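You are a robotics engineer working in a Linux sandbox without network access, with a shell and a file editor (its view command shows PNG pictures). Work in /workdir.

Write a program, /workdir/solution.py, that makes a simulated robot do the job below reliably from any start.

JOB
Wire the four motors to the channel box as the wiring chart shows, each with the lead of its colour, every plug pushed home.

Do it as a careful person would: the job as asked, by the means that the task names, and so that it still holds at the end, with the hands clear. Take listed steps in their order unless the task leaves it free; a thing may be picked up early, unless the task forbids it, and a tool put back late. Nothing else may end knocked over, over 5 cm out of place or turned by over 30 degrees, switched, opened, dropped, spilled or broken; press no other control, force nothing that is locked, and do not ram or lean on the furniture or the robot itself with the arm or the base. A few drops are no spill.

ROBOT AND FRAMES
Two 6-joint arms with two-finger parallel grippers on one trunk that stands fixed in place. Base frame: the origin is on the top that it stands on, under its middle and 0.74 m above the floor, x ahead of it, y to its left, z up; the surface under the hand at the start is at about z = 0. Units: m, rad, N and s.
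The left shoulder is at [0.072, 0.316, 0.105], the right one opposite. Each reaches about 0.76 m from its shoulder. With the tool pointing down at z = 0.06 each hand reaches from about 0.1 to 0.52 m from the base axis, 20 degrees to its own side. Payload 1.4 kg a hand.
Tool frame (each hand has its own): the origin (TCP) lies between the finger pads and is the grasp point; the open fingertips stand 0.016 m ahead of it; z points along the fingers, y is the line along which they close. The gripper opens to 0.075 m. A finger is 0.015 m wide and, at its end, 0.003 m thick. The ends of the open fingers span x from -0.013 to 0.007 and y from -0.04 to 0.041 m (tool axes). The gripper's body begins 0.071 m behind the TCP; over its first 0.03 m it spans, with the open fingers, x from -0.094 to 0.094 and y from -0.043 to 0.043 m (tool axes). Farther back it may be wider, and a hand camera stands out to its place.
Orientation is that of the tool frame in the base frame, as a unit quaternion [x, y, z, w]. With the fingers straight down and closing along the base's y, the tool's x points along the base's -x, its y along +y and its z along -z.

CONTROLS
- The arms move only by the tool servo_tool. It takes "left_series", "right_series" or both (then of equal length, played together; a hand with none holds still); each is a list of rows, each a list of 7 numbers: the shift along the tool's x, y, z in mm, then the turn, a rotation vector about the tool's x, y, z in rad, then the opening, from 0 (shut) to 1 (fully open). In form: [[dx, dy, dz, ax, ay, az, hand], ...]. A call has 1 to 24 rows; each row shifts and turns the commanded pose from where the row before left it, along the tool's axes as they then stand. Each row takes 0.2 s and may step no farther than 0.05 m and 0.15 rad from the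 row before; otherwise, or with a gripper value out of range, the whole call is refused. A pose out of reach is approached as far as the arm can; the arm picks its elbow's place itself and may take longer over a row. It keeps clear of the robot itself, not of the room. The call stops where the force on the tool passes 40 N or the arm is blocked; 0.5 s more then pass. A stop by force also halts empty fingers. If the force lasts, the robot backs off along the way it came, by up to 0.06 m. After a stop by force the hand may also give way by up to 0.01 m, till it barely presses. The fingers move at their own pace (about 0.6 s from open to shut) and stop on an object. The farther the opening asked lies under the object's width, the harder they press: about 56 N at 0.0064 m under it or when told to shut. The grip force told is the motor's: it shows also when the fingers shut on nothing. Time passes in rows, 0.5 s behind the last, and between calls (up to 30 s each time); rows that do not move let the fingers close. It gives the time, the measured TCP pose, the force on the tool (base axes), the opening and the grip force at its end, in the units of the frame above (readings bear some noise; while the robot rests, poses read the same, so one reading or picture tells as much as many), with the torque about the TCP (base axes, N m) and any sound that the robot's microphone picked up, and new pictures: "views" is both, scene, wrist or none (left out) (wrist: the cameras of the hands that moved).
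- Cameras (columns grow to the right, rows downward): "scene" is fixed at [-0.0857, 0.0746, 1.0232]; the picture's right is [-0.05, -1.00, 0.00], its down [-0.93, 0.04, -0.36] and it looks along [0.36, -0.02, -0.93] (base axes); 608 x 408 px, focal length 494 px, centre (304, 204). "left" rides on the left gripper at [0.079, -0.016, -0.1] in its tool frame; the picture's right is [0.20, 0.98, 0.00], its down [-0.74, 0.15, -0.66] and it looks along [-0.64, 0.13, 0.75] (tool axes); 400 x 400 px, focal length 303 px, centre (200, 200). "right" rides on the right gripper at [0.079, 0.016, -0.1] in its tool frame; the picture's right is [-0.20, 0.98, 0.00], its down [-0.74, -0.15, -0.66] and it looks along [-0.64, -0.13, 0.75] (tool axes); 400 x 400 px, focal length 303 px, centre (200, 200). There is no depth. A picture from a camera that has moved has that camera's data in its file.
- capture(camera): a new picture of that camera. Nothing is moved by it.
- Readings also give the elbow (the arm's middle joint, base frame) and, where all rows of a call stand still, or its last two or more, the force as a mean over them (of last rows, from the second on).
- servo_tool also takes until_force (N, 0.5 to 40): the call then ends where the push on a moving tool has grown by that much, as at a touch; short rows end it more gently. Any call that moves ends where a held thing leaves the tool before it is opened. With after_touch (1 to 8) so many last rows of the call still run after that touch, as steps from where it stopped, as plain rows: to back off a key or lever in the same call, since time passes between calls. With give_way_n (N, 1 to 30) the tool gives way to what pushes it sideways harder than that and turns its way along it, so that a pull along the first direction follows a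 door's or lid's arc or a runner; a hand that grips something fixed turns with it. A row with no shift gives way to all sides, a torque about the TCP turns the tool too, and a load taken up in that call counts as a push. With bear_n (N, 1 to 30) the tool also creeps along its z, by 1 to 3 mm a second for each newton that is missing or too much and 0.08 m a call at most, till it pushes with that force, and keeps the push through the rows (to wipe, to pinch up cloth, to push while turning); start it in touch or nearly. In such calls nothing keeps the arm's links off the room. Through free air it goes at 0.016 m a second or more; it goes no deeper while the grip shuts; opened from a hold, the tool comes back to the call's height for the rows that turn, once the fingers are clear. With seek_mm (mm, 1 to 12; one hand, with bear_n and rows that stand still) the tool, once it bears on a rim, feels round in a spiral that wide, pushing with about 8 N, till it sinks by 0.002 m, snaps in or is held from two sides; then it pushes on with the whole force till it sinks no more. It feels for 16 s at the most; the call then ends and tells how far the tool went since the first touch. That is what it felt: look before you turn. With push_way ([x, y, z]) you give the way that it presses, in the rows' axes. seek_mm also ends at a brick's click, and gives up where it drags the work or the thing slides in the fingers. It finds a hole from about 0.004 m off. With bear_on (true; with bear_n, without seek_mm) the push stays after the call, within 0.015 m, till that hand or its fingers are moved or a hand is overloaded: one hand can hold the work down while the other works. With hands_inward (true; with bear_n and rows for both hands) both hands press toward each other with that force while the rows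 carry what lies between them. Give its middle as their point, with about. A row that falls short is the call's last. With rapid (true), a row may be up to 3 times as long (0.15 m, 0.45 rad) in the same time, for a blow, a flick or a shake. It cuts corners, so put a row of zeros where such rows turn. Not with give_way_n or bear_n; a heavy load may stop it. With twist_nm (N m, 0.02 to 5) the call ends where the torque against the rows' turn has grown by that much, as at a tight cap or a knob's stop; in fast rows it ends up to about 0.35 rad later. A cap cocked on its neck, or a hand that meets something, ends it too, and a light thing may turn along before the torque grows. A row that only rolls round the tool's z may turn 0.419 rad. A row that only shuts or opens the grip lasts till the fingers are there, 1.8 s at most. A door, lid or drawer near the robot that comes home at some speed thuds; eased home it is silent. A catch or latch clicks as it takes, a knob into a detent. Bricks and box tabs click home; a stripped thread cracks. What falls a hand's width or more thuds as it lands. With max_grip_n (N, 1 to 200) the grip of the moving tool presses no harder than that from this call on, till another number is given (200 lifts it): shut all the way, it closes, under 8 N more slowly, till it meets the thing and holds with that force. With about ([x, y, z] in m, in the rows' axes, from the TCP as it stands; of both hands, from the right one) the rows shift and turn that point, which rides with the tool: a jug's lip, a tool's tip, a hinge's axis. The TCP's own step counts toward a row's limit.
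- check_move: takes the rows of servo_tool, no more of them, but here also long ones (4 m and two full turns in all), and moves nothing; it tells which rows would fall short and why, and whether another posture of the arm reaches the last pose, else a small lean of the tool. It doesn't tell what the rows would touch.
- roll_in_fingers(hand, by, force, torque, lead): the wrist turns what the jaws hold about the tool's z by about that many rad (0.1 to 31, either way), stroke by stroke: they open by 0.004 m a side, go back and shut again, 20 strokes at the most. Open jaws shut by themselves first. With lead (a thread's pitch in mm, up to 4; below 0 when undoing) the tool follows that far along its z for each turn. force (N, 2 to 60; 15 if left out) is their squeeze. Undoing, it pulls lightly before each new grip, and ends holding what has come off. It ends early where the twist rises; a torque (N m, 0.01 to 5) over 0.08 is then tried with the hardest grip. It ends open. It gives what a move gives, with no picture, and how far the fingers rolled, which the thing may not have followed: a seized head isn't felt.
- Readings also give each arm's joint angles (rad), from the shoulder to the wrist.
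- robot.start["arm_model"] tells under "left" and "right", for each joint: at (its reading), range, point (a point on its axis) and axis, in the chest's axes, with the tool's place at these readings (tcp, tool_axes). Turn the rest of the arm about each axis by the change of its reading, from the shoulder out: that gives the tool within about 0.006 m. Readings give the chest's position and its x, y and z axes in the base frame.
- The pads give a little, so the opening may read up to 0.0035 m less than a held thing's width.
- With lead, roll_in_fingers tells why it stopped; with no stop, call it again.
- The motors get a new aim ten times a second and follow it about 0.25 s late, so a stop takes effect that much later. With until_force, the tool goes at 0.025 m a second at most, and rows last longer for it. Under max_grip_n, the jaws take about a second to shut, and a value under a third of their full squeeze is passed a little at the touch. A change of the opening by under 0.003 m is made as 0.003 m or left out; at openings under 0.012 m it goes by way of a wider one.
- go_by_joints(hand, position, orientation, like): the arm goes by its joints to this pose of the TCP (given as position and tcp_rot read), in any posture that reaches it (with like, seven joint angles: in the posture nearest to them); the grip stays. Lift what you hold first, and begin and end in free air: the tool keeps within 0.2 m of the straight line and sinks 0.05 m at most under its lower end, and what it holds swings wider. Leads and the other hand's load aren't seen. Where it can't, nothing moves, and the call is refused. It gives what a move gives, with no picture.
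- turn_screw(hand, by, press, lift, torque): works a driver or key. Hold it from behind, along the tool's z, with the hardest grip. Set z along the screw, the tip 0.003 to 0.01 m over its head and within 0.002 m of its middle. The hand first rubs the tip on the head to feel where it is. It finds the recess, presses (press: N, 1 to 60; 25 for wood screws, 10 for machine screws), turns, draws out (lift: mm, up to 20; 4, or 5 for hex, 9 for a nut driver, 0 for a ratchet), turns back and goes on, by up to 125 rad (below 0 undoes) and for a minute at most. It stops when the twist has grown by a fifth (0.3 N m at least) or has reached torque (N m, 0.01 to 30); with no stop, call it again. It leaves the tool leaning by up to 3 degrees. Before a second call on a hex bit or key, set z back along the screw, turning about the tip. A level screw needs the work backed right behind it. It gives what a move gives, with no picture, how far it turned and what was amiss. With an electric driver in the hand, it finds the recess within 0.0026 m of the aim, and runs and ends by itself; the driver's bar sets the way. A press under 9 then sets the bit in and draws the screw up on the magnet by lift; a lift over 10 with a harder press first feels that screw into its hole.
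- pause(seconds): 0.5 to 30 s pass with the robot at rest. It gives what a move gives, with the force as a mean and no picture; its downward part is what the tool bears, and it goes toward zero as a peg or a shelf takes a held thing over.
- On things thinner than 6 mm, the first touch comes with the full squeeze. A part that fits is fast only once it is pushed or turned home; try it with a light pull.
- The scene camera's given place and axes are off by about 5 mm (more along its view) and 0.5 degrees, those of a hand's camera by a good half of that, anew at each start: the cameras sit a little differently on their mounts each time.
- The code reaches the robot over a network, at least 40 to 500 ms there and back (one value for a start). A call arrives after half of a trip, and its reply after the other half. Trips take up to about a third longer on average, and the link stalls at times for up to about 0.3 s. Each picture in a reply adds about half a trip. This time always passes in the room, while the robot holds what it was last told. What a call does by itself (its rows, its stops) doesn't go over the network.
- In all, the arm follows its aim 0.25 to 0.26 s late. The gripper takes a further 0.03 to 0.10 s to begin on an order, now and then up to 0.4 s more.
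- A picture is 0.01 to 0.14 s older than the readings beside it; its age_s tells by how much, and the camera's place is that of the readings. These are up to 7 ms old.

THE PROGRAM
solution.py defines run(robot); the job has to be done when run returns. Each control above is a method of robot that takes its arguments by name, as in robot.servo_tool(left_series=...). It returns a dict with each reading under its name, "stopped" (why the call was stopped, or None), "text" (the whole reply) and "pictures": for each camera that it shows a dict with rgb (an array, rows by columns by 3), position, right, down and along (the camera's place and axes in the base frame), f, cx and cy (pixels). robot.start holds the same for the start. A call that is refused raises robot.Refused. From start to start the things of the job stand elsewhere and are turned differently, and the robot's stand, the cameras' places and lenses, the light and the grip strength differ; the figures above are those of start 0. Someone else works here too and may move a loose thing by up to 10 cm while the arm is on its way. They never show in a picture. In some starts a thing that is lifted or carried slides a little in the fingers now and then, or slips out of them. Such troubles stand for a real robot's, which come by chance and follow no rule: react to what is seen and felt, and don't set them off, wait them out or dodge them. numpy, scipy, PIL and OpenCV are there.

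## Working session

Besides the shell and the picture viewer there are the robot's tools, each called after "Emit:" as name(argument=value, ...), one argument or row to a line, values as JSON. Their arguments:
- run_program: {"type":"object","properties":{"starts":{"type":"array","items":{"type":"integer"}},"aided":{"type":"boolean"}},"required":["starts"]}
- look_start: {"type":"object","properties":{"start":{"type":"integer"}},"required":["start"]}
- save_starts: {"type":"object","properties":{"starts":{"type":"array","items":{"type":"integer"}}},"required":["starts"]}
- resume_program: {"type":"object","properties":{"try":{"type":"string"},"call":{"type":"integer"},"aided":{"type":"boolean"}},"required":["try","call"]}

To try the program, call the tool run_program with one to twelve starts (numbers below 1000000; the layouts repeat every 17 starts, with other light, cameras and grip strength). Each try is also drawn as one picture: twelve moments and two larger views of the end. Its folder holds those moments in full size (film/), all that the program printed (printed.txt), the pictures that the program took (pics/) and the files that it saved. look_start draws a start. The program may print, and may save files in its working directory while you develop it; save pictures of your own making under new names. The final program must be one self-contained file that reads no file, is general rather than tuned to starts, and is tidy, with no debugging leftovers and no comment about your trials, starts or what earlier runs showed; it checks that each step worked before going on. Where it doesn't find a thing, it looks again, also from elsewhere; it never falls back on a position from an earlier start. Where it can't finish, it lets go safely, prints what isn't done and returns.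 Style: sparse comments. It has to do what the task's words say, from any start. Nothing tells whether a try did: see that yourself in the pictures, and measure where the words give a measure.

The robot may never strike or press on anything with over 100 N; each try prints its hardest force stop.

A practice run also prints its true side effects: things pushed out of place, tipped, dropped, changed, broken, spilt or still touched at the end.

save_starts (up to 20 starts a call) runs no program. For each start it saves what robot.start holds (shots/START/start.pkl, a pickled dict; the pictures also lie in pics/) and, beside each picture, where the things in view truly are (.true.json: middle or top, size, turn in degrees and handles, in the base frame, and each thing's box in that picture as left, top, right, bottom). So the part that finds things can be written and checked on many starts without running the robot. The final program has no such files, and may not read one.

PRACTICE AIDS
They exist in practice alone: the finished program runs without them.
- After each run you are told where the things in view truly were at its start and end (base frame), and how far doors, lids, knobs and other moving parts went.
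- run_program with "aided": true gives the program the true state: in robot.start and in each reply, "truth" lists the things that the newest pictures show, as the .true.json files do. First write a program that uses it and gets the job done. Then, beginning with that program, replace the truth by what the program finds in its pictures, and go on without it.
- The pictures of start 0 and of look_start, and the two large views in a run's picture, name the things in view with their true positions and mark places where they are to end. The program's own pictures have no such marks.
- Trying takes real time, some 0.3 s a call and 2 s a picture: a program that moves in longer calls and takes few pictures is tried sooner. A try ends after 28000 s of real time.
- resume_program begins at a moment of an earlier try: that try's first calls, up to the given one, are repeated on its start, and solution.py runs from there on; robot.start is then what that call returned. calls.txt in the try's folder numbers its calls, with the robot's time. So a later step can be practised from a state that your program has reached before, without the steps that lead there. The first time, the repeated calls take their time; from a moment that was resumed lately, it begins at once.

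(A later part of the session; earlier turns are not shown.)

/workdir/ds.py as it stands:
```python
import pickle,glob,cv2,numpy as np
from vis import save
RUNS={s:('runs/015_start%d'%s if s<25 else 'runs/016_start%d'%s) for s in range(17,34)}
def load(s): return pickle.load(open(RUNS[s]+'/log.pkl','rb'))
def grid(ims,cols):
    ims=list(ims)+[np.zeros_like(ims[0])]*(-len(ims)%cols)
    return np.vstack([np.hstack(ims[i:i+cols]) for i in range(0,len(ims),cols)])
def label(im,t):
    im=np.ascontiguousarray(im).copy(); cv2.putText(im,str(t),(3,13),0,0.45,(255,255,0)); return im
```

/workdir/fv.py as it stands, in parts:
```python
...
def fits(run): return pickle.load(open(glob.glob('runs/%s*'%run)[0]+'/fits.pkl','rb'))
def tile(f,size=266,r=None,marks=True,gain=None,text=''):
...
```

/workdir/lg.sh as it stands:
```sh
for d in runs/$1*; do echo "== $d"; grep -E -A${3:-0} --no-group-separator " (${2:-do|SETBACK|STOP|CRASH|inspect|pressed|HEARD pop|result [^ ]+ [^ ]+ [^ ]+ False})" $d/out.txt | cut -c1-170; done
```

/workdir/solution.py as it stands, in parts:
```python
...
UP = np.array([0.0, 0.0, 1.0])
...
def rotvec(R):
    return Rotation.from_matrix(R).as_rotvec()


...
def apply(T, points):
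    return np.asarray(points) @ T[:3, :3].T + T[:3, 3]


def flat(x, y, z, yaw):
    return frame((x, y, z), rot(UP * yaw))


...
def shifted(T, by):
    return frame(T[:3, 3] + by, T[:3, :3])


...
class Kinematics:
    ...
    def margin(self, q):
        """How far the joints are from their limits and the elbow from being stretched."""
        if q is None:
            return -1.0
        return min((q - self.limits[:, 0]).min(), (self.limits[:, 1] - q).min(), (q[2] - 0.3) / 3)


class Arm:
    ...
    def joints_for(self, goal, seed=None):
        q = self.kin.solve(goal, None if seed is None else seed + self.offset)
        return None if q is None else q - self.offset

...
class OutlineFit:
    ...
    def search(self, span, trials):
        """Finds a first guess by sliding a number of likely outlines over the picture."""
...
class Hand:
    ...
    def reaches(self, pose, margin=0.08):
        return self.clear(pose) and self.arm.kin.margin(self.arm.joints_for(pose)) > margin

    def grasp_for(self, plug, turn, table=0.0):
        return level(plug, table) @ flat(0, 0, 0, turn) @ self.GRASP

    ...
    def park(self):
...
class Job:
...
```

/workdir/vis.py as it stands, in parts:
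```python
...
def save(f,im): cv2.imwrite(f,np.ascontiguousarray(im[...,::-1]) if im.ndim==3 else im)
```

Emit:
run_program(
  starts=[21,24,25,20],
)

```text
start 21: the program ran to its end; ended at 704 s after 371 calls; force stops 0; side effects: none; picture: runs/021_start21/film.png
truly, at the start (base frame, m): blue lead middle [0.217, 0.401, 0.01]; blue plug middle [0.202, 0.51, 0.006], turned 20.0 degrees; blue plug middle [0.241, 0.51, 0.006], turned 8.0 degrees; red lead middle [0.32, 0.003, 0.006]; red plug middle [0.248, 0.086, 0.008], turned 34.0 degrees; red plug middle [0.279, 0.105, 0.006], turned -21.0 degrees; green lead middle [0.294, 0.376, 0.01]; green plug middle [0.283, 0.485, 0.006], turned 17.0 degrees; green plug middle [0.323, 0.483, 0.006], turned 5.0 degrees; black lead middle [0.285, 0.076, 0.005]; black plug middle [0.245, 0.179, 0.006], turned -76.0 degrees; black plug middle [0.284, 0.187, 0.006], turned -9.0 degrees; teal club t-shirt middle [0.319, -0.331, 0.032], its own corners (two of the hem, then the upper outer ends) [[0.315, -0.252, 0.001], [0.323, -0.324, 0.001], [0.221, -0.38, 0.001], [0.396, -0.276, 0.001]], the middle of its top edge [0.297, -0.415, 0.005], 20% lying open; motor test rig middle [0.445, 0.2, 0.045], turned -90.0 degrees; wiring chart middle [0.6, 0.2, 0.133], turned -90.0 degrees
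truly, at the end (base frame, m): blue lead middle [0.282, 0.297, 0.021]; blue plug middle [0.391, 0.33, 0.028], turned 71.0 degrees; blue plug middle [0.391, 0.26, 0.028], turned -41.0 degrees; red lead middle [0.297, 0.107, 0.015]; red plug middle [0.391, 0.22, 0.028], turned 75.0 degrees; red plug middle [0.39, -0.005, 0.028], turned -66.0 degrees; green lead middle [0.298, 0.291, 0.019]; green plug middle [0.391, 0.405, 0.028], turned 97.0 degrees; green plug middle [0.39, 0.18, 0.028], turned 80.0 degrees; black lead middle [0.283, 0.105, 0.013]; black plug middle [0.39, 0.14, 0.028], turned -50.0 degrees; black plug middle [0.39, 0.07, 0.028], turned 60.0 degrees; teal club t-shirt middle [0.319, -0.331, 0.032], its own corners (two of the hem, then the upper outer ends) [[0.315, -0.252, 0.001], [0.323, -0.324, 0.001], [0.221, -0.38, 0.001], [0.396, -0.276, 0.001]], the middle of its top edge [0.297, -0.415, 0.005], 20% lying open; motor test rig middle [0.446, 0.2, 0.045], turned -90.0 degrees; wiring chart middle [0.6, 0.2, 0.133], turned -90.0 degrees
Setback: the black plug is not where it was.
Setback: the red plug is not where it was.
All eight plugs are home.

start 24: the program ran to its end; ended at 527 s after 301 calls; force stops 0; side effects: none; picture: runs/021_start24/film.png
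truly, at the start (base frame, m): blue lead middle [0.226, 0.173, 0.01]; blue plug middle [0.197, 0.279, 0.006], turned 28.0 degrees; blue plug middle [0.236, 0.284, 0.006], turned 15.0 degrees; red lead middle [0.275, -0.139, 0.01]; red plug middle [0.259, -0.03, 0.006], turned 20.0 degrees; red plug middle [0.299, -0.03, 0.006], turned 8.0 degrees; green lead middle [0.304, 0.077, 0.01]; green plug middle [0.283, 0.184, 0.006], turned 23.0 degrees; green plug middle [0.322, 0.186, 0.006], turned 11.0 degrees; black lead middle [0.219, -0.145, 0.01]; black plug middle [0.183, -0.041, 0.006], turned 31.0 degrees; black plug middle [0.223, -0.034, 0.006], turned 18.0 degrees; teal club t-shirt middle [0.319, -0.531, 0.032], its own corners (two of the hem, then the upper outer ends) [[0.315, -0.452, 0.001], [0.323, -0.524, 0.001], [0.221, -0.58, 0.001], [0.396, -0.476, 0.001]], the middle of its top edge [0.297, -0.615, 0.005], 20% lying open; motor test rig middle [0.445, 0.0, 0.045], turned -90.0 degrees; wiring chart middle [0.6, 0.0, 0.133], turned -90.0 degrees
truly, at the end (base frame, m): blue lead middle [0.283, 0.098, 0.021]; blue plug middle [0.391, 0.13, 0.028], turned 51.0 degrees; blue plug middle [0.391, 0.06, 0.028], turned -17.0 degrees; red lead middle [0.33, -0.12, 0.02]; red plug middle [0.39, 0.02, 0.028], turned 52.0 degrees; red plug middle [0.39, -0.205, 0.028], turned 0.0 degrees; green lead middle [0.298, 0.092, 0.018]; green plug middle [0.391, 0.205, 0.028], turned 33.0 degrees; green plug middle [0.39, -0.02, 0.028], turned 95.0 degrees; black lead middle [0.283, -0.105, 0.02]; black plug middle [0.39, -0.06, 0.028], turned 34.0 degrees; black plug middle [0.39, -0.13, 0.028], turned -42.0 degrees; teal club t-shirt middle [0.319, -0.531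, 0.032], its own corners (two of the hem, then the upper outer ends) [[0.315, -0.452, 0.001], [0.323, -0.524, 0.001], [0.221, -0.58, 0.001], [0.396, -0.476, 0.001]], the middle of its top edge [0.297, -0.615, 0.005], 20% lying open; motor test rig middle [0.446, 0.0, 0.045], turned -90.0 degrees; wiring chart middle [0.6, 0.0, 0.133], turned -90.0 degrees
Setback: the green plug is not where it was.
All eight plugs are home.

start 25: the program ran to its end; ended at 1061 s after 455 calls; force stops 0; side effects: none; picture: runs/021_start25/film.png
truly, at the start (base frame, m): blue lead middle [0.217, 0.401, 0.01]; blue plug middle [0.202, 0.51, 0.006], turned 20.0 degrees; blue plug middle [0.241, 0.51, 0.006], turned 8.0 degrees; red lead middle [0.274, -0.007, 0.01]; red plug middle [0.254, 0.101, 0.006], turned 23.0 degrees; red plug middle [0.294, 0.102, 0.006], turned 10.0 degrees; green lead middle [0.331, 0.401, 0.01]; green plug middle [0.287, 0.501, 0.006], turned 36.0 degrees; green plug middle [0.325, 0.511, 0.006], turned 23.0 degrees; black lead middle [0.249, 0.081, 0.009]; black plug middle [0.198, 0.179, 0.006], turned 39.0 degrees; black plug middle [0.236, 0.191, 0.006], turned 26.0 degrees; teal club t-shirt middle [0.319, -0.331, 0.032], its own corners (two of the hem, then the upper outer ends) [[0.315, -0.252, 0.001], [0.323, -0.324, 0.001], [0.221, -0.38, 0.001], [0.396, -0.276, 0.001]], the middle of its top edge [0.297, -0.415, 0.005], 20% lying open
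truly, at the end (base frame, m): blue lead middle [0.272, 0.321, 0.021]; blue plug middle [0.38, 0.356, 0.028], turned 97.0 degrees; blue plug middle [0.38, 0.286, 0.028], turned 64.0 degrees; red lead middle [0.286, 0.132, 0.015]; red plug middle [0.38, 0.246, 0.028], turned -90.0 degrees; red plug middle [0.379, 0.021, 0.028], turned -85.0 degrees; green lead middle [0.286, 0.318, 0.019]; green plug middle [0.38, 0.431, 0.028], turned 162.0 degrees; green plug middle [0.38, 0.206, 0.028], turned -88.0 degrees; black lead middle [0.291, 0.2, 0.026]; black plug middle [0.279, 0.32, 0.008], turned -92.0 degrees; black plug middle [0.379, 0.096, 0.028], turned 8.0 degrees; teal club t-shirt middle [0.319, -0.331, 0.032], its own corners (two of the hem, then the upper outer ends) [[0.315, -0.252, 0.001], [0.323, -0.324, 0.001], [0.221, -0.38, 0.001], [0.396, -0.276, 0.001]], the middle of its top edge [0.297, -0.415, 0.005], 20% lying open; motor test rig middle [0.435, 0.226, 0.045], turned -90.0 degrees
Setback: the arm was stopped on its way.
Setback: the arm was stopped on its way.
Setback: the arm was stopped on its way.
Setback: the arm was stopped on its way.
Setback: the arm was stopped on its way.
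Setback: the arm was stopped on its way.
Setback: the arm was stopped on its way.
Setback: the arm was stopped on its way.
Setback: the arm was stopped on its way.
Setback: the arm was stopped on its way.
Setback: the arm was stopped on its way.
Setback: the arm was stopped on its way.
Setback: the arm was stopped on its way.
Setback: the arm was stopped on its way.
Setback: the arm was stopped on its way.
Setback: the arm was stopped on its way.
Setback: the arm was stopped on its way.
Setback: the arm was stopped on its way.
Setback: the arm was stopped on its way.
Setback: the arm was stopped on its way.
Setback: the arm was stopped on its way.
Setback: the arm was stopped on its way.
Setback: the arm was stopped on its way.
Setback: the arm was stopped on its way.
Setback: the arm was stopped on its way.
Setback: the arm was stopped on its way.
Setback: the arm was stopped on its way.
Setback: the arm was stopped on its way.
Setback: the arm was stopped on its way.
Setback: the arm was stopped on its way.
Setback: the arm was stopped on its way.
Not done: no plug was seen home in FAN, LEFT, 1, 2, 3, 4, RIGHT, WINCH

start 20: the program ran to its end; ended at 723 s after 327 calls; force stops 0; side effects: none; picture: runs/021_start20/film.png
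truly, at the start (base frame, m): blue lead middle [0.217, 0.401, 0.01]; red lead middle [0.275, 0.061, 0.01]; red plug middle [0.259, 0.17, 0.006], turned 20.0 degrees; red plug middle [0.299, 0.17, 0.006], turned 8.0 degrees; green lead middle [0.318, 0.347, 0.01]; green plug middle [0.294, 0.453, 0.006], turned 25.0 degrees; green plug middle [0.333, 0.457, 0.006], turned 13.0 degrees; black lead middle [0.196, -0.028, 0.01]; black plug middle [0.18, 0.08, 0.006], turned 20.0 degrees; black plug middle [0.22, 0.08, 0.006], turned 8.0 degrees; teal club t-shirt middle [0.319, -0.331, 0.032], its own corners (two of the hem, then the upper outer ends) [[0.315, -0.252, 0.001], [0.323, -0.324, 0.001], [0.221, -0.38, 0.001], [0.396, -0.276, 0.001]], the middle of its top edge [0.297, -0.415, 0.005], 20% lying open; motor test rig middle [0.445, 0.2, 0.045], turned -90.0 degrees; wiring chart middle [0.6, 0.2, 0.133], turned -90.0 degrees
truly, at the end (base frame, m): blue lead middle [0.282, 0.297, 0.021]; blue plug middle [0.39, 0.33, 0.028], turned 58.0 degrees; blue plug middle [0.39, 0.26, 0.028], turned 40.0 degrees; red lead middle [0.297, 0.108, 0.016]; red plug middle [0.39, 0.22, 0.028], turned -2.0 degrees; red plug middle [0.39, -0.005, 0.028], turned -54.0 degrees; green lead middle [0.297, 0.292, 0.019]; green plug middle [0.39, 0.405, 0.028], turned 79.0 degrees; green plug middle [0.39, 0.18, 0.028], turned 87.0 degrees; black lead middle [0.282, 0.099, 0.021]; black plug middle [0.39, 0.14, 0.029], turned 164.0 degrees; black plug middle [0.39, 0.07, 0.028], turned 54.0 degrees; teal club t-shirt middle [0.319, -0.331, 0.032], its own corners (two of the hem, then the upper outer ends) [[0.315, -0.252, 0.001], [0.323, -0.324, 0.001], [0.221, -0.38,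 0.001], [0.396, -0.276, 0.001]], the middle of its top edge [0.297, -0.415, 0.005], 20% lying open; motor test rig middle [0.446, 0.2, 0.045], turned -90.0 degrees; wiring chart middle [0.6, 0.2, 0.133], turned -90.0 degrees
All eight plugs are home.
```

```bash
cd /workdir && sh lg.sh 021 | awk '!(/arm was stopped on its way/ && n++>3)' | awk '!(/STOP/ && m++>6)' | cut -c1-200 | head -90; grep -h " seat " runs/021*/out.txt | sed -E 's/x \[[^]]*\] \[[^]]*\]//' | cut -c1-120
```

```text
== runs/021_start20
24 62 do red WINCH right
61 137 do red 2 left
93 207 do black RIGHT right
130 289 do green 3 left
161 354 do blue 1 left
198 431 do blue LEFT left
228 496 do green FAN left
270 592 do black 4 right False to [269.4 114. ] -26
289 638 do black 4 left
326 718 inspect set() []
== runs/021_start21
24 52 do black RIGHT right
54 104 result RIGHT [0.000 0.000] False held [1.8 0.0 -0.5] [-0.070 0.103 0.043]
76 139 result RIGHT [0.000 0.000] False held [1.8 0.0 -0.5] [-0.055 0.253 -0.073]
100 180 do red WINCH right
131 233 do black 4 left True to [272.8 260.5] 79
135 248 SETBACK the black plug is not where it was
139 262 do red 2 left True to [333.2 237.5] 79
143 277 SETBACK the red plug is not where it was
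147 292 do black 4 left True to [302.1 261.4] 79
170 344 do black 4 left
202 404 do red 2 left
239 475 do green 3 left
269 528 do blue 1 left
306 590 do blue LEFT left
335 641 do green FAN left
370 699 inspect set() []
== runs/021_start24
26 57 do red WINCH right
57 108 do red 2 right
89 162 do black RIGHT right
125 226 do black 4 right
158 283 do green 3 left
198 353 do green FAN left
200 358 SETBACK the green plug is not where it was
202 362 do blue 1 left
232 413 do blue LEFT left
264 465 do green FAN left
300 525 inspect set() []
== runs/021_start25
24 54 do red WINCH right
58 116 do black RIGHT right
93 182 do red 2 right False to [261.7 158.3] 76
111 212 do red 2 left
146 283 do green 3 left
177 340 do blue 1 left
210 401 do blue LEFT left
245 462 do green FAN left
283 536 do black 4 left True to [265.7 320.7] -79
302 580 do black 4 left True to [295.8 346.4] -79
303 587 STOP ["left hand out of reach, approached as far as the arm can: row 20 (row 20: the arm would meet the robot's body; short by 0.022 m and 0.0 rad)"]
303 587 SETBACK the arm was stopped on its way
307 595 do black 4 left True to [295.3 346.7] -79
308 603 STOP ["left hand out of reach, approached as far as the arm can: row 20 (row 20: the arm would meet the robot's body; short by 0.022 m and 0.0 rad)"]
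308 603 SETBACK the arm was stopped on its way
312 611 do black 4 left True to [295.  346.3] -79
313 620 STOP ["left hand out of reach, approached as far as the arm can: row 20 (row 20: the arm would meet the robot's body; short by 0.022 m and 0.0 rad)"]
313 620 SETBACK the arm was stopped on its way
317 627 do black 4 left True to [294.6 347.3] -79
318 635 STOP ["left hand out of reach, approached as far as the arm can: row 20 (row 20: the arm would meet the robot's body; short by 0.021 m and 0.0 rad)"]
318 635 SETBACK the arm was stopped on its way
322 643 do black 4 left True to [294.4 347.1] -79
323 650 STOP ["left hand out of reach, approached as far as the arm can: row 19 (row 19: the arm would meet the robot's body; short by 0.004 m and 0.0 rad)"]
327 658 do black 4 left True to [294.1 347. ] -79
328 666 STOP ["left hand out of reach, approached as far as the arm can: row 20 (row 20: the arm would meet the robot's body; short by 0.022 m and 0.0 rad)"]
332 673 do black 4 left True to [293.9 346.8] -79
333 681 STOP ["left hand out of reach, approached as far as the arm can: row 20 (row 20: the arm would meet the robot's body; short by 0.022 m and 0.0 rad)"]
337 689 do black 4 left True to [293.6 347. ] -79
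342 704 do black 4 left True to [293.4 346.6] -79
347 720 do black 4 left True to [293.2 346.3] -79
352 735 do black 4 left True to [293.1 346.7] -79
357 750 do black 4 left True to [292.9 346.2] -79
362 766 do black 4 left True to [292.8 346.1] -79
367 782 do black 4 left True to [292.7 346.2] -79
372 797 do black 4 left True to [292.6 346.7] -79
377 812 do black 4 left True to [292.5 346.2] -79
382 828 do black 4 left True to [292.3 346.3] -79
387 844 do black 4 left True to [292.2 346.3] -79
392 859 do black 4 left True to [292.2 346.3] -79
397 874 do black 4 left True to [292.1 346.4] -79
402 890 do black 4 left True to [292.  346.4] -79
407 905 do black 4 left True to [291.9 346.6] -79
412 921 do black 4 left True to [291.8 346.4] -79
417 936 do black 4 left True to [291.7 346.2] -79
422 952 do black 4 left True to [291.6 346. ] -79
427 968 do black 4 left True to [291.6 346.1] -79
432 984 do black 4 left True to [291.5 346.1] -79
437 999 do black 4 left True to [291.4 346.4] -79
442 1016 do black 4 left True to [291.4 346.4] -79
322 709 seat #150 share 0.98 seen 108 bloom -0.06  green FAN [0.528 0.147 0.140] [np.float64(0.98), np.float64(0.99)]
322 709 seat #151 share 0.95 seen 111 bloom 0.29  blue LEFT [0.6 -0.0 0.0] [np.float64(0.95), np.float64(0.96)]
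324 714 seat #153 share 0.88 seen 113 bloom 0.38  black 4 [0.9 -0.6 0.1] [np.float64(0.88), np.float64(0.89)]
324 714 seat #154 share 0.99 seen 110 bloom 0.04  red 2 [-0.064 0.226 0.083] [np.float64(0.99), np.float64(0.99)]
324 714 seat #155 share 0.99 seen 107 bloom -0.21  green 3 [0.7 0.1 0.1] [np.float64(0.99), np.float64(0.98)]
324 714 seat #156 share 1.00 seen 106 bloom 0.01  blue 1 [-0.179 0.263 0.154] [np.float64(1.0), np.float64(0.99)]
326 718 seat #158 share 0.95 seen 107 bloom 0.27  black RIGHT [-0.449 0.025 0.194] [np.float64(0.86), np.float64(0.95)]
326 718 seat #159 share 1.00 seen 115 bloom 0.01  red WINCH [-0.208 -0.263 0.048] [np.float64(1.0), np.float64(1.0)]
366 692 seat #173 share 0.98 seen 118 bloom 0.01  green FAN [0.433 0.384 0.161] [np.float64(0.98), np.float64(0.98)]
366 692 seat #174 share 0.98 seen 121 bloom 0.24  blue LEFT [0.503 -0.207 0.072] [np.float64(0.98), np.float64(0.98)]
368 696 seat #176 share 0.99 seen 110 bloom -0.03  blue 1 [-0.364 0.319 0.175] [np.float64(0.99), np.float64(0.99)]
368 696 seat #177 share 1.00 seen 113 bloom -0.27  green 3 [0.325 0.120 0.059] [np.float64(1.0), np.float64(1.0)]
368 696 seat #178 share 1.00 seen 115 bloom 0.01  red 2 [-0.065 0.230 0.082] [np.float64(1.0), np.float64(1.0)]
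368 696 seat #179 share 0.94 seen 121 bloom 0.18  black 4 [0.159 -0.399 0.115] [np.float64(0.94), np.float64(0.94)]
370 699 seat #181 share 0.89 seen 115 bloom 0.11  black RIGHT [-0.302 0.270 0.105] [np.float64(0.89), np.float64(0.87)]
370 699 seat #182 share 1.00 seen 119 bloom -0.00  red WINCH [-0.118 -0.312 0.031] [np.float64(1.0), np.float64(1.0)]
295 514 seat #144 share 0.99 seen 115 bloom -0.03  green FAN [-0.102 0.381 0.134] [np.float64(0.99), np.float64(1.0)]
295 514 seat #145 share 0.94 seen 122 bloom 0.22  blue LEFT [0.088 -0.287 0.045] [np.float64(0.94), np.float64(0.94)]
297 517 seat #147 share 0.93 seen 116 bloom 0.30  black 4 [-0.128 0.104 -0.021] [np.float64(0.93), np.float64(0.9)]
297 517 seat #148 share 0.82 seen 115 bloom -0.00  red 2 [-1.3 0.1 -0.0] [np.float64(0.82), np.float64(0.82)]
297 517 seat #149 share 1.00 seen 111 bloom -0.00  blue 1 [-0.350 0.412 0.230] [np.float64(1.0), np.float64(1.0)]
297 517 seat #150 share 1.00 seen 113 bloom -0.32  green 3 [-0.254 0.305 0.025] [np.float64(1.0), np.float64(1.0)]
300 525 seat #152 share 0.99 seen 116 bloom 0.27  black RIGHT [-0.299 0.255 -0.006] [np.float64(0.99), np.float64(0.98)]
300 525 seat #153 share 0.98 seen 114 bloom 0.06  red WINCH [-0.381 -0.024 0.043] [np.float64(0.98), np.float64(0.98)]
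```

View /workdir/runs/021_start25/film.png

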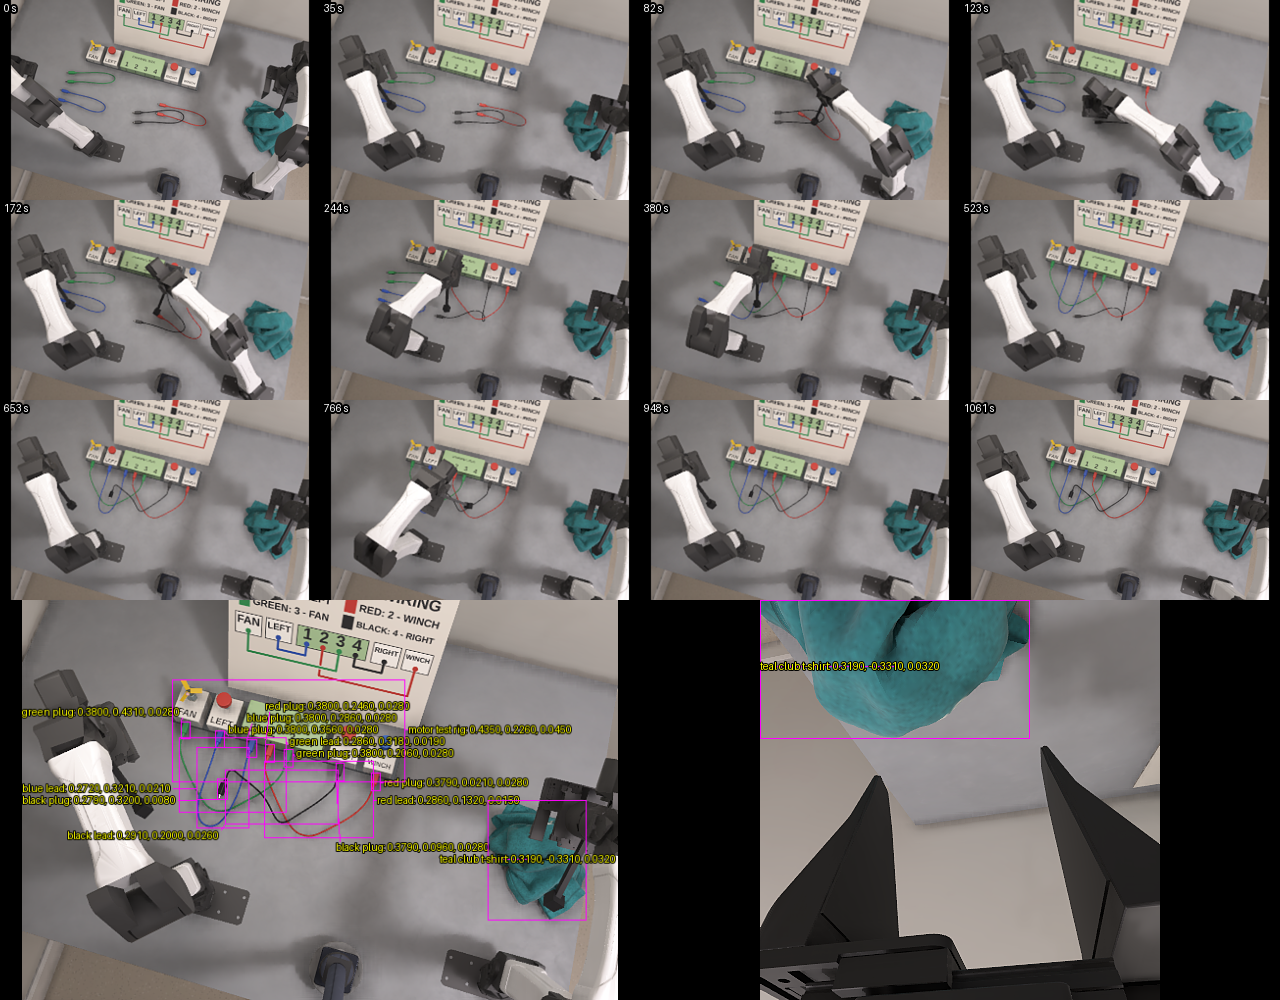

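```bash
cd /workdir && sed -n '/^131 233 do/,/^143 277/p' runs/021_start21/out.txt | grep -v option | cut -c1-140; sed -n '/^198 353 do/,/^200 358 SET/p' runs/021_start24/out.txt | cut -c1-140; grep -E "^LAG (303|308) " runs/021_start25/replies.txt;  awk '/^--- 303 /{p=1} /^--- 304 /{p=0} p' runs/021_start25/replies.txt | grep -E "^left_(pos|tcp|elbow)"; grep -E "^302 .* option" runs/021_start25/out.txt
```

```text
131 233 do black 4 left True to [272.8 260.5] 79
135 248 plugfit #60 share 0.51 seen 72 bloom -0.11 x [0.7 0.3 0.2] [ 4.2 -1.9  1.3] black [256.1 150.3 6.1]
135 248 SETBACK the black plug is not where it was
139 262 rig #61 share 0.96 seen 180 bloom 0.04 x [ 0.8 -0.1 -0.5] [-0.3 -0.1 -0.3]
139 262 plugfit #62 share 0.89 seen 54 bloom -0.44 x [-1.5 -0.3  0.9] [-0.9 -1.1 -4.9] red [248.6 84.4 6.7]
139 262 plugfit #63 share 0.62 seen 16 bloom -0.04 x [ 0.  -0.5  0. ] [ 2.6 -1.6 -0. ] black [85.0 369.3 5.8]
139 262 plugfit #64 share 0.98 seen 54 bloom 0.13 x [-0.2 -0.4 -0.1] [-2.1 -1.   1. ] black [255.2 169.8 5.6]
139 262 plugfit #65 share 0.53 seen 19 bloom 0.02 x [-3.6 -0.1 -1.1] [ 3.1 -0.9  0.2] black [84.3 372.3 4.7]
139 262 do red 2 left True to [333.2 237.5] 79
143 277 plugfit #66 share 0.53 seen 66 bloom -0.34 x [1.5 0.7 0. ] [-3.7 -0.8 -1.2] red [243.5 75.3 5.8]
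198 353 do green FAN left
200 358 plugfit #96 share 0.67 seen 73 bloom 0.03 x [-0.3  0.3 -0. ] [-1.9  0.2 -2.5] green [280.6 180.2 5.8]
200 358 plugfit #97 share 0.68 seen 73 bloom 0.04 x [-1.4 -0.3  0.1] [-1.9  0.1 -1.9] green [280.5 180.0 5.9]
200 358 SETBACK the green plug is not where it was
LAG 303 left q [-0.1, -0.55, 2.46, 0.74, 1.58, -0.01] lag [0.0, 0.0, 0.0, 0.0, 0.0, 0.0]
LAG 308 left q [-0.09, -0.55, 2.46, 0.75, 1.58, -0.0] lag [0.0, 0.0, 0.0, 0.0, 0.0, 0.0]
left_position: [0.2646, 0.3231, 0.0716]
left_tcp_rot: [-0.047, 0.97, 0.02, 0.24]
left_elbow: [-0.058, 0.288, 0.33]
302 580 option black 4 [282.2 316.7 5.5] 176.4 9.354 [] -0.6546
```

```bash
cd /workdir && python - <<'E'
from fv import *
F=fits('021_start21'); G=fits('021_start24')
save('v/a.png',grid([tile(F[60],400,200),tile(F[66],400,200),tile(G[97],400,200),tile(F[60],400,60),tile(F[66],400,60),tile(G[97],400,60)],3))
E
```

```text
(no output)
```

View /workdir/v/a.png

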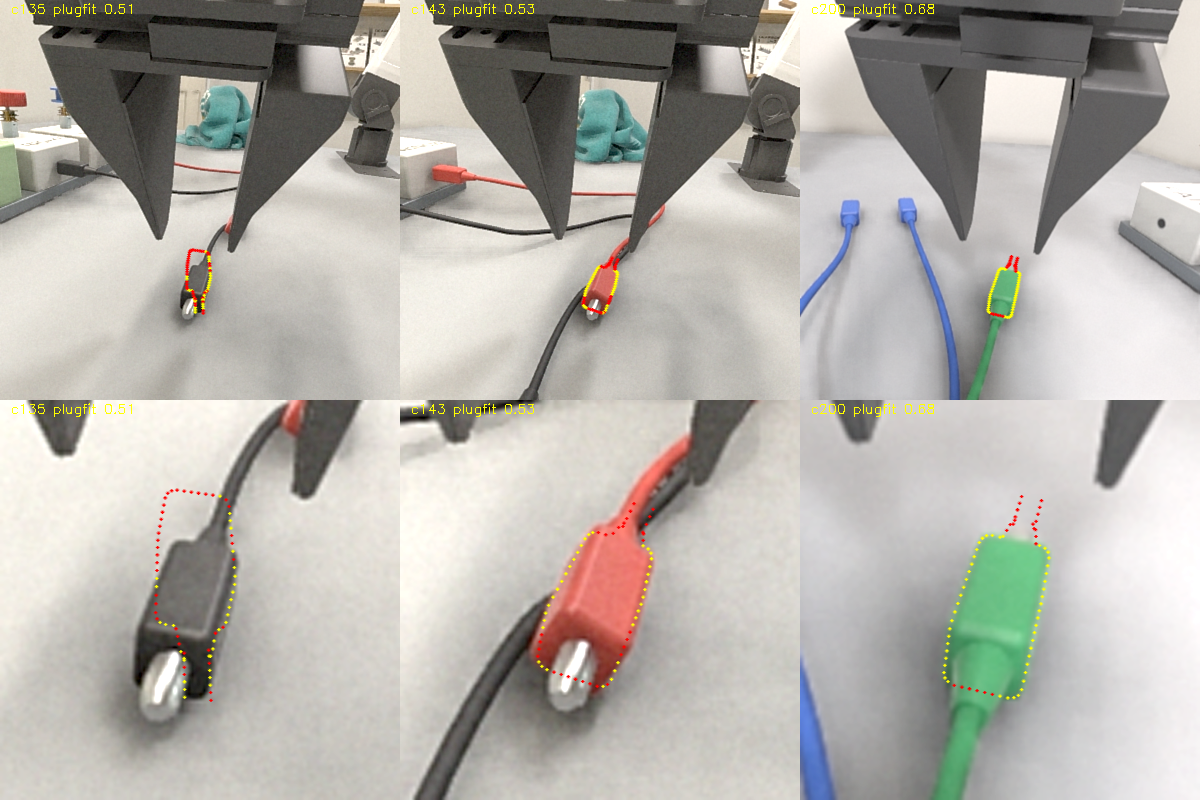

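```bash
cd /workdir && cat src/[a-h]_*.py > solution.py && cat >> solution.py <<'E'

def note(*a): pass
def run(robot):
    J=Job(robot)
    for h in J.hands: h.park()
    for h in J.hands[:1]:
        A=h.arm
        for z in (0.0,0.05):
          for b in (-40,0,40):
            out=[]
            for rel in (-80,-60,-40,-20,0,20,40,60,80):
                lo,hi=0.08,0.3
                for _ in range(6):
                    r=(lo+hi)/2
                    p=A.kin.base*[1,1,0]+apply(flat(0,0,0,np.radians(b)),(r,0,0))
                    G=h.grasp_for(flat(*p,np.radians(b+rel)),0,z); q=A.joints_for(G)
                    ok=A.kin.margin(q)>0.01; why='lim'
                    if ok:
                        rows=[];C=A.command
                        for T in (shifted(G,0.08*UP),G):
                            rows.append(np.r_[C[:3,:3].T@(T[:3,3]-C[:3,3])*1000,rotvec(C[:3,:3].T@T[:3,:3]),1].tolist()); C=T
                        t=robot.check_move(left_series=rows)['text']; ok='row 2' not in t; why='body' if 'body' in t else 'x'
                    if ok: hi=r
                    else: lo=r; last=why
                G=h.grasp_for(flat(*(A.kin.base*[1,1,0]+apply(flat(0,0,0,np.radians(b)),(hi,0,0))),np.radians(b+rel)),0,z)
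                d=np.linalg.norm(apply(G,[(0.08,0,-0.1),(0.1,0,-0.125)])[:,:2]-A.kin.base[:2],axis=1)
                out.append('%d:%.0f%s(%.0f,%.0f)'%(rel,hi*1000,last,*(d*1000)))
            print(z,b,*out)
    print(t)
E
```

```text
(no output)
```

Emit:
run_program(
  starts=[17],
  aided=true,
)

```text
start 17: the program ran to its end; ended at 45 s after 304 calls; force stops 0; side effects: none; picture: runs/022_start17/film.png
truly, at the start (base frame, m): blue lead middle [0.21, 0.286, 0.01]; blue plug middle [0.198, 0.395, 0.006], turned 18.0 degrees; blue plug middle [0.238, 0.394, 0.006], turned 6.0 degrees; red lead middle [0.278, -0.017, 0.006]; red plug middle [0.26, 0.091, 0.006], turned 23.0 degrees; red plug middle [0.3, 0.091, 0.006], turned 6.0 degrees; green lead middle [0.315, 0.312, 0.01]; green plug middle [0.275, 0.413, 0.006], turned 34.0 degrees; green plug middle [0.314, 0.423, 0.006], turned 21.0 degrees; black lead middle [0.267, -0.091, 0.009]; black plug middle [0.239, 0.016, 0.006], turned 26.0 degrees; black plug middle [0.279, 0.018, 0.006], turned 12.0 degrees; teal club t-shirt middle [0.319, -0.431, 0.032], its own corners (two of the hem, then the upper outer ends) [[0.315, -0.352, 0.001], [0.323, -0.424, 0.001], [0.221, -0.48, 0.001], [0.396, -0.376, 0.001]], the middle of its top edge [0.297, -0.515, 0.005], 20% lying open; motor test rig middle [0.441, 0.091, 0.045], turned -91.0 degrees; wiring chart middle [0.601, 0.108, 0.133], turned -90.0 degrees
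truly, at the end (base frame, m): blue lead middle [0.21, 0.286, 0.01]; blue plug middle [0.198, 0.395, 0.006], turned 18.0 degrees; blue plug middle [0.238, 0.394, 0.006], turned 6.0 degrees; red lead middle [0.278, -0.017, 0.006]; red plug middle [0.26, 0.091, 0.006], turned 23.0 degrees; red plug middle [0.3, 0.091, 0.006], turned 6.0 degrees; green lead middle [0.315, 0.312, 0.01]; green plug middle [0.275, 0.413, 0.006], turned 34.0 degrees; green plug middle [0.314, 0.423, 0.006], turned 21.0 degrees; black lead middle [0.267, -0.091, 0.009]; black plug middle [0.239, 0.016, 0.006], turned 26.0 degrees; black plug middle [0.279, 0.018, 0.006], turned 12.0 degrees; teal club t-shirt middle [0.319, -0.431, 0.032], its own corners (two of the hem, then the upper outer ends) [[0.315, -0.352, 0.001], [0.323, -0.424, 0.001], [0.221, -0.48, 0.001], [0.396, -0.376, 0.001]], the middle of its top edge [0.297, -0.515, 0.005], 20% lying open; motor test rig middle [0.441, 0.091, 0.045], turned -91.0 degrees
0.0 -40 -80:94lim(148,172) -60:149body(141,156) -40:145body(96,106) -20:83body(61,88) 0:104lim(28,58) 20:221body(107,88) 40:162body(105,111) 60:149body(141,156) 80:152body(183,202)
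0.0 0 -80:138body(174,194) -60:149body(141,156) -40:156body(101,109) -20:83body(61,88) 0:104lim(28,58) 20:176body(69,60) 40:142body(94,105) 60:149body(141,156) 80:94lim(148,172)
0.0 40 -80:149body(181,200) -60:149body(141,156) -40:197body(128,127) -20:224body(110,91) 0:104lim(28,58) 20:169body(64,58) 40:145body(96,106) 60:149body(141,156) 80:94lim(148,172)
0.05 -40 -80:94lim(148,172) -60:83lim(115,140) -40:138body(93,105) -20:214body(101,83) 0:224body(93,63) 20:156body(55,55) 40:135body(91,104) 60:142body(137,153) 80:94lim(148,172)
0.05 0 -80:94lim(148,172) -60:145body(139,154) -40:138body(93,105) -20:214body(101,83) 0:224body(93,63) 20:152body(53,55) 40:135body(91,104) 60:142body(137,153) 80:94lim(148,172)
0.05 40 -80:94lim(148,172) -60:145body(139,154) -40:138body(93,105) -20:218body(104,86) 0:224body(93,63) 20:156body(55,55) 40:135body(91,104) 60:142body(137,153) 80:94lim(148,172)
left hand would fall short: row 1, 2 (row 1: joint 4 at its end (1 is at the shoulder); short by 0.043 m and 0.401 rad; no clear posture reaches the last pose from here)
```

```bash
cd /workdir && cat src/[a-h]_*.py > solution.py && cat >> solution.py <<'E'

import re
def note(*a): pass
def run(robot):
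    J=Job(robot)
    for h in J.hands: h.park()
    for h in J.hands:
        A=h.arm
        for z in (0.0,0.04,0.09):
          for b in (0,-50) if h.side>0 else (0,):
            out=[]
            for rel in (-100,-80,-60,-40,-20,-10,0,10,20,40,60,80,100):
                rs=np.r_[0.33,np.arange(0.30,0.085,-0.01)]; rows=[];C=A.command; Gs=[]
                for r in rs:
                    T=h.grasp_for(flat(*(A.kin.base*[1,1,0]+apply(flat(0,0,0,np.radians(b)),(r,0,0))),np.radians(b+rel)),0,z); Gs.append(T)
                    rows.append(np.r_[C[:3,:3].T@(T[:3,3]-C[:3,3])*1000,rotvec(C[:3,:3].T@T[:3,:3]),1].tolist()); C=T
                t=robot.check_move(**{A.hand+'_series':rows})['text']; m=re.search(r'\(row (\d+): ([^;]*)',t)
                k=int(m.group(1))-1 if m else len(rs)-1
                mine=next((r for r,G in zip(rs,Gs) if not h.reaches(G,0.04)),0)
                d=np.linalg.norm(apply(Gs[k],[(0.1,0,-0.125)])[:,:2]-A.kin.base[:2],axis=1)
                out.append('%d:%.0f%s%.0f/%.0f'%(rel,rs[k]*100,'B' if m and 'body' in m.group(2) else 'L',d[0]*1000,mine*100))
            print(A.hand,z,b,*out)
E
```

```text
(no output)
```

Emit:
run_program(
  starts=[17],
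  aided=true,
)

```text
start 17: the program ran to its end; ended at 25 s after 121 calls; force stops 0; side effects: none; picture: runs/023_start17/film.png
truly, at the start (base frame, m): blue lead middle [0.21, 0.286, 0.01]; blue plug middle [0.198, 0.395, 0.006], turned 18.0 degrees; blue plug middle [0.238, 0.394, 0.006], turned 6.0 degrees; red lead middle [0.278, -0.017, 0.006]; red plug middle [0.26, 0.091, 0.006], turned 23.0 degrees; red plug middle [0.3, 0.091, 0.006], turned 6.0 degrees; green lead middle [0.315, 0.312, 0.01]; green plug middle [0.275, 0.413, 0.006], turned 34.0 degrees; green plug middle [0.314, 0.423, 0.006], turned 21.0 degrees; black lead middle [0.267, -0.091, 0.009]; black plug middle [0.239, 0.016, 0.006], turned 26.0 degrees; black plug middle [0.279, 0.018, 0.006], turned 12.0 degrees; teal club t-shirt middle [0.319, -0.431, 0.032], its own corners (two of the hem, then the upper outer ends) [[0.315, -0.352, 0.001], [0.323, -0.424, 0.001], [0.221, -0.48, 0.001], [0.396, -0.376, 0.001]], the middle of its top edge [0.297, -0.515, 0.005], 20% lying open; motor test rig middle [0.441, 0.091, 0.045], turned -91.0 degrees; wiring chart middle [0.601, 0.108, 0.133], turned -90.0 degrees
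truly, at the end (base frame, m): blue lead middle [0.21, 0.286, 0.01]; blue plug middle [0.198, 0.395, 0.006], turned 18.0 degrees; blue plug middle [0.238, 0.394, 0.006], turned 6.0 degrees; red lead middle [0.278, -0.017, 0.006]; red plug middle [0.26, 0.091, 0.006], turned 23.0 degrees; red plug middle [0.3, 0.091, 0.006], turned 6.0 degrees; green lead middle [0.315, 0.312, 0.01]; green plug middle [0.275, 0.413, 0.006], turned 34.0 degrees; green plug middle [0.314, 0.423, 0.006], turned 21.0 degrees; black lead middle [0.267, -0.091, 0.009]; black plug middle [0.239, 0.016, 0.006], turned 26.0 degrees; black plug middle [0.279, 0.018, 0.006], turned 12.0 degrees; teal club t-shirt middle [0.319, -0.431, 0.032], its own corners (two of the hem, then the upper outer ends) [[0.315, -0.352, 0.001], [0.323, -0.424, 0.001], [0.221, -0.48, 0.001], [0.396, -0.376, 0.001]], the middle of its top edge [0.297, -0.515, 0.005], 20% lying open; motor test rig middle [0.441, 0.091, 0.045], turned -91.0 degrees
left 0.0 0 -100:18L262/24 -80:12B184/11 -60:13B148/12 -40:15B107/15 -20:20B73/21 -10:21B58/22 0:21B48/21 10:19B42/22 20:17B58/21 40:13B104/15 60:13B148/12 80:12B184/11 100:19L270/24
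left 0.0 -50 -100:33L392/24 -80:13B189/11 -60:13B148/12 -40:15B107/15 -20:20B73/21 -10:21B58/22 0:22B58/21 10:23B76/22 20:22B88/21 40:12B104/15 60:14B152/12 80:15B200/11 100:18L262/24
left 0.04 0 -100:18L262/24 -80:12B184/11 -60:14B152/12 -40:13B104/15 -20:21B80/21 -10:22B67/22 0:22B58/21 10:20B50/22 20:16B56/21 40:13B104/15 60:14B152/12 80:12B184/11 100:19L270/24
left 0.04 -50 -100:33L392/24 -80:12B184/11 -60:14B152/12 -40:13B104/15 -20:21B80/21 -10:22B67/22 0:22B58/21 10:20B50/22 20:15B55/21 40:13B104/15 60:14B152/12 80:12B184/11 100:18L262/24
left 0.09 0 -100:18L262/24 -80:12L184/13 -60:11B143/12 -40:10B107/15 -20:18B62/21 -10:19B42/22 0:19B28/21 10:14B34/22 20:9L83/21 40:10B107/15 60:11B143/12 80:12L184/13 100:19L270/24
left 0.09 -50 -100:33L392/24 -80:12L184/13 -60:11B143/12 -40:9B109/15 -20:17B58/21 -10:19B42/22 0:19B28/21 10:14B34/22 20:9L83/21 40:10B107/15 60:11B143/12 80:12L184/13 100:18L262/24
right 0.0 0 -100:18L262/24 -80:12B184/11 -60:13B148/12 -40:13B104/15 -20:17B58/21 -10:19B42/22 0:21B48/21 10:21B58/22 20:20B73/21 40:15B107/15 60:13B148/12 80:12B184/11 100:19L270/24
right 0.04 0 -100:18L262/24 -80:12B184/11 -60:14B152/12 -40:13B104/15 -20:16B56/21 -10:20B50/22 0:22B58/21 10:22B67/22 20:21B80/21 40:13B104/15 60:14B152/12 80:12B184/11 100:19L270/24
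right 0.09 0 -100:18L262/24 -80:12L184/13 -60:11B143/12 -40:10B107/15 -20:9L83/21 -10:14B34/22 0:19B28/21 10:19B42/22 20:18B62/21 40:9B109/15 60:11B143/12 80:12L184/13 100:19L270/24
```

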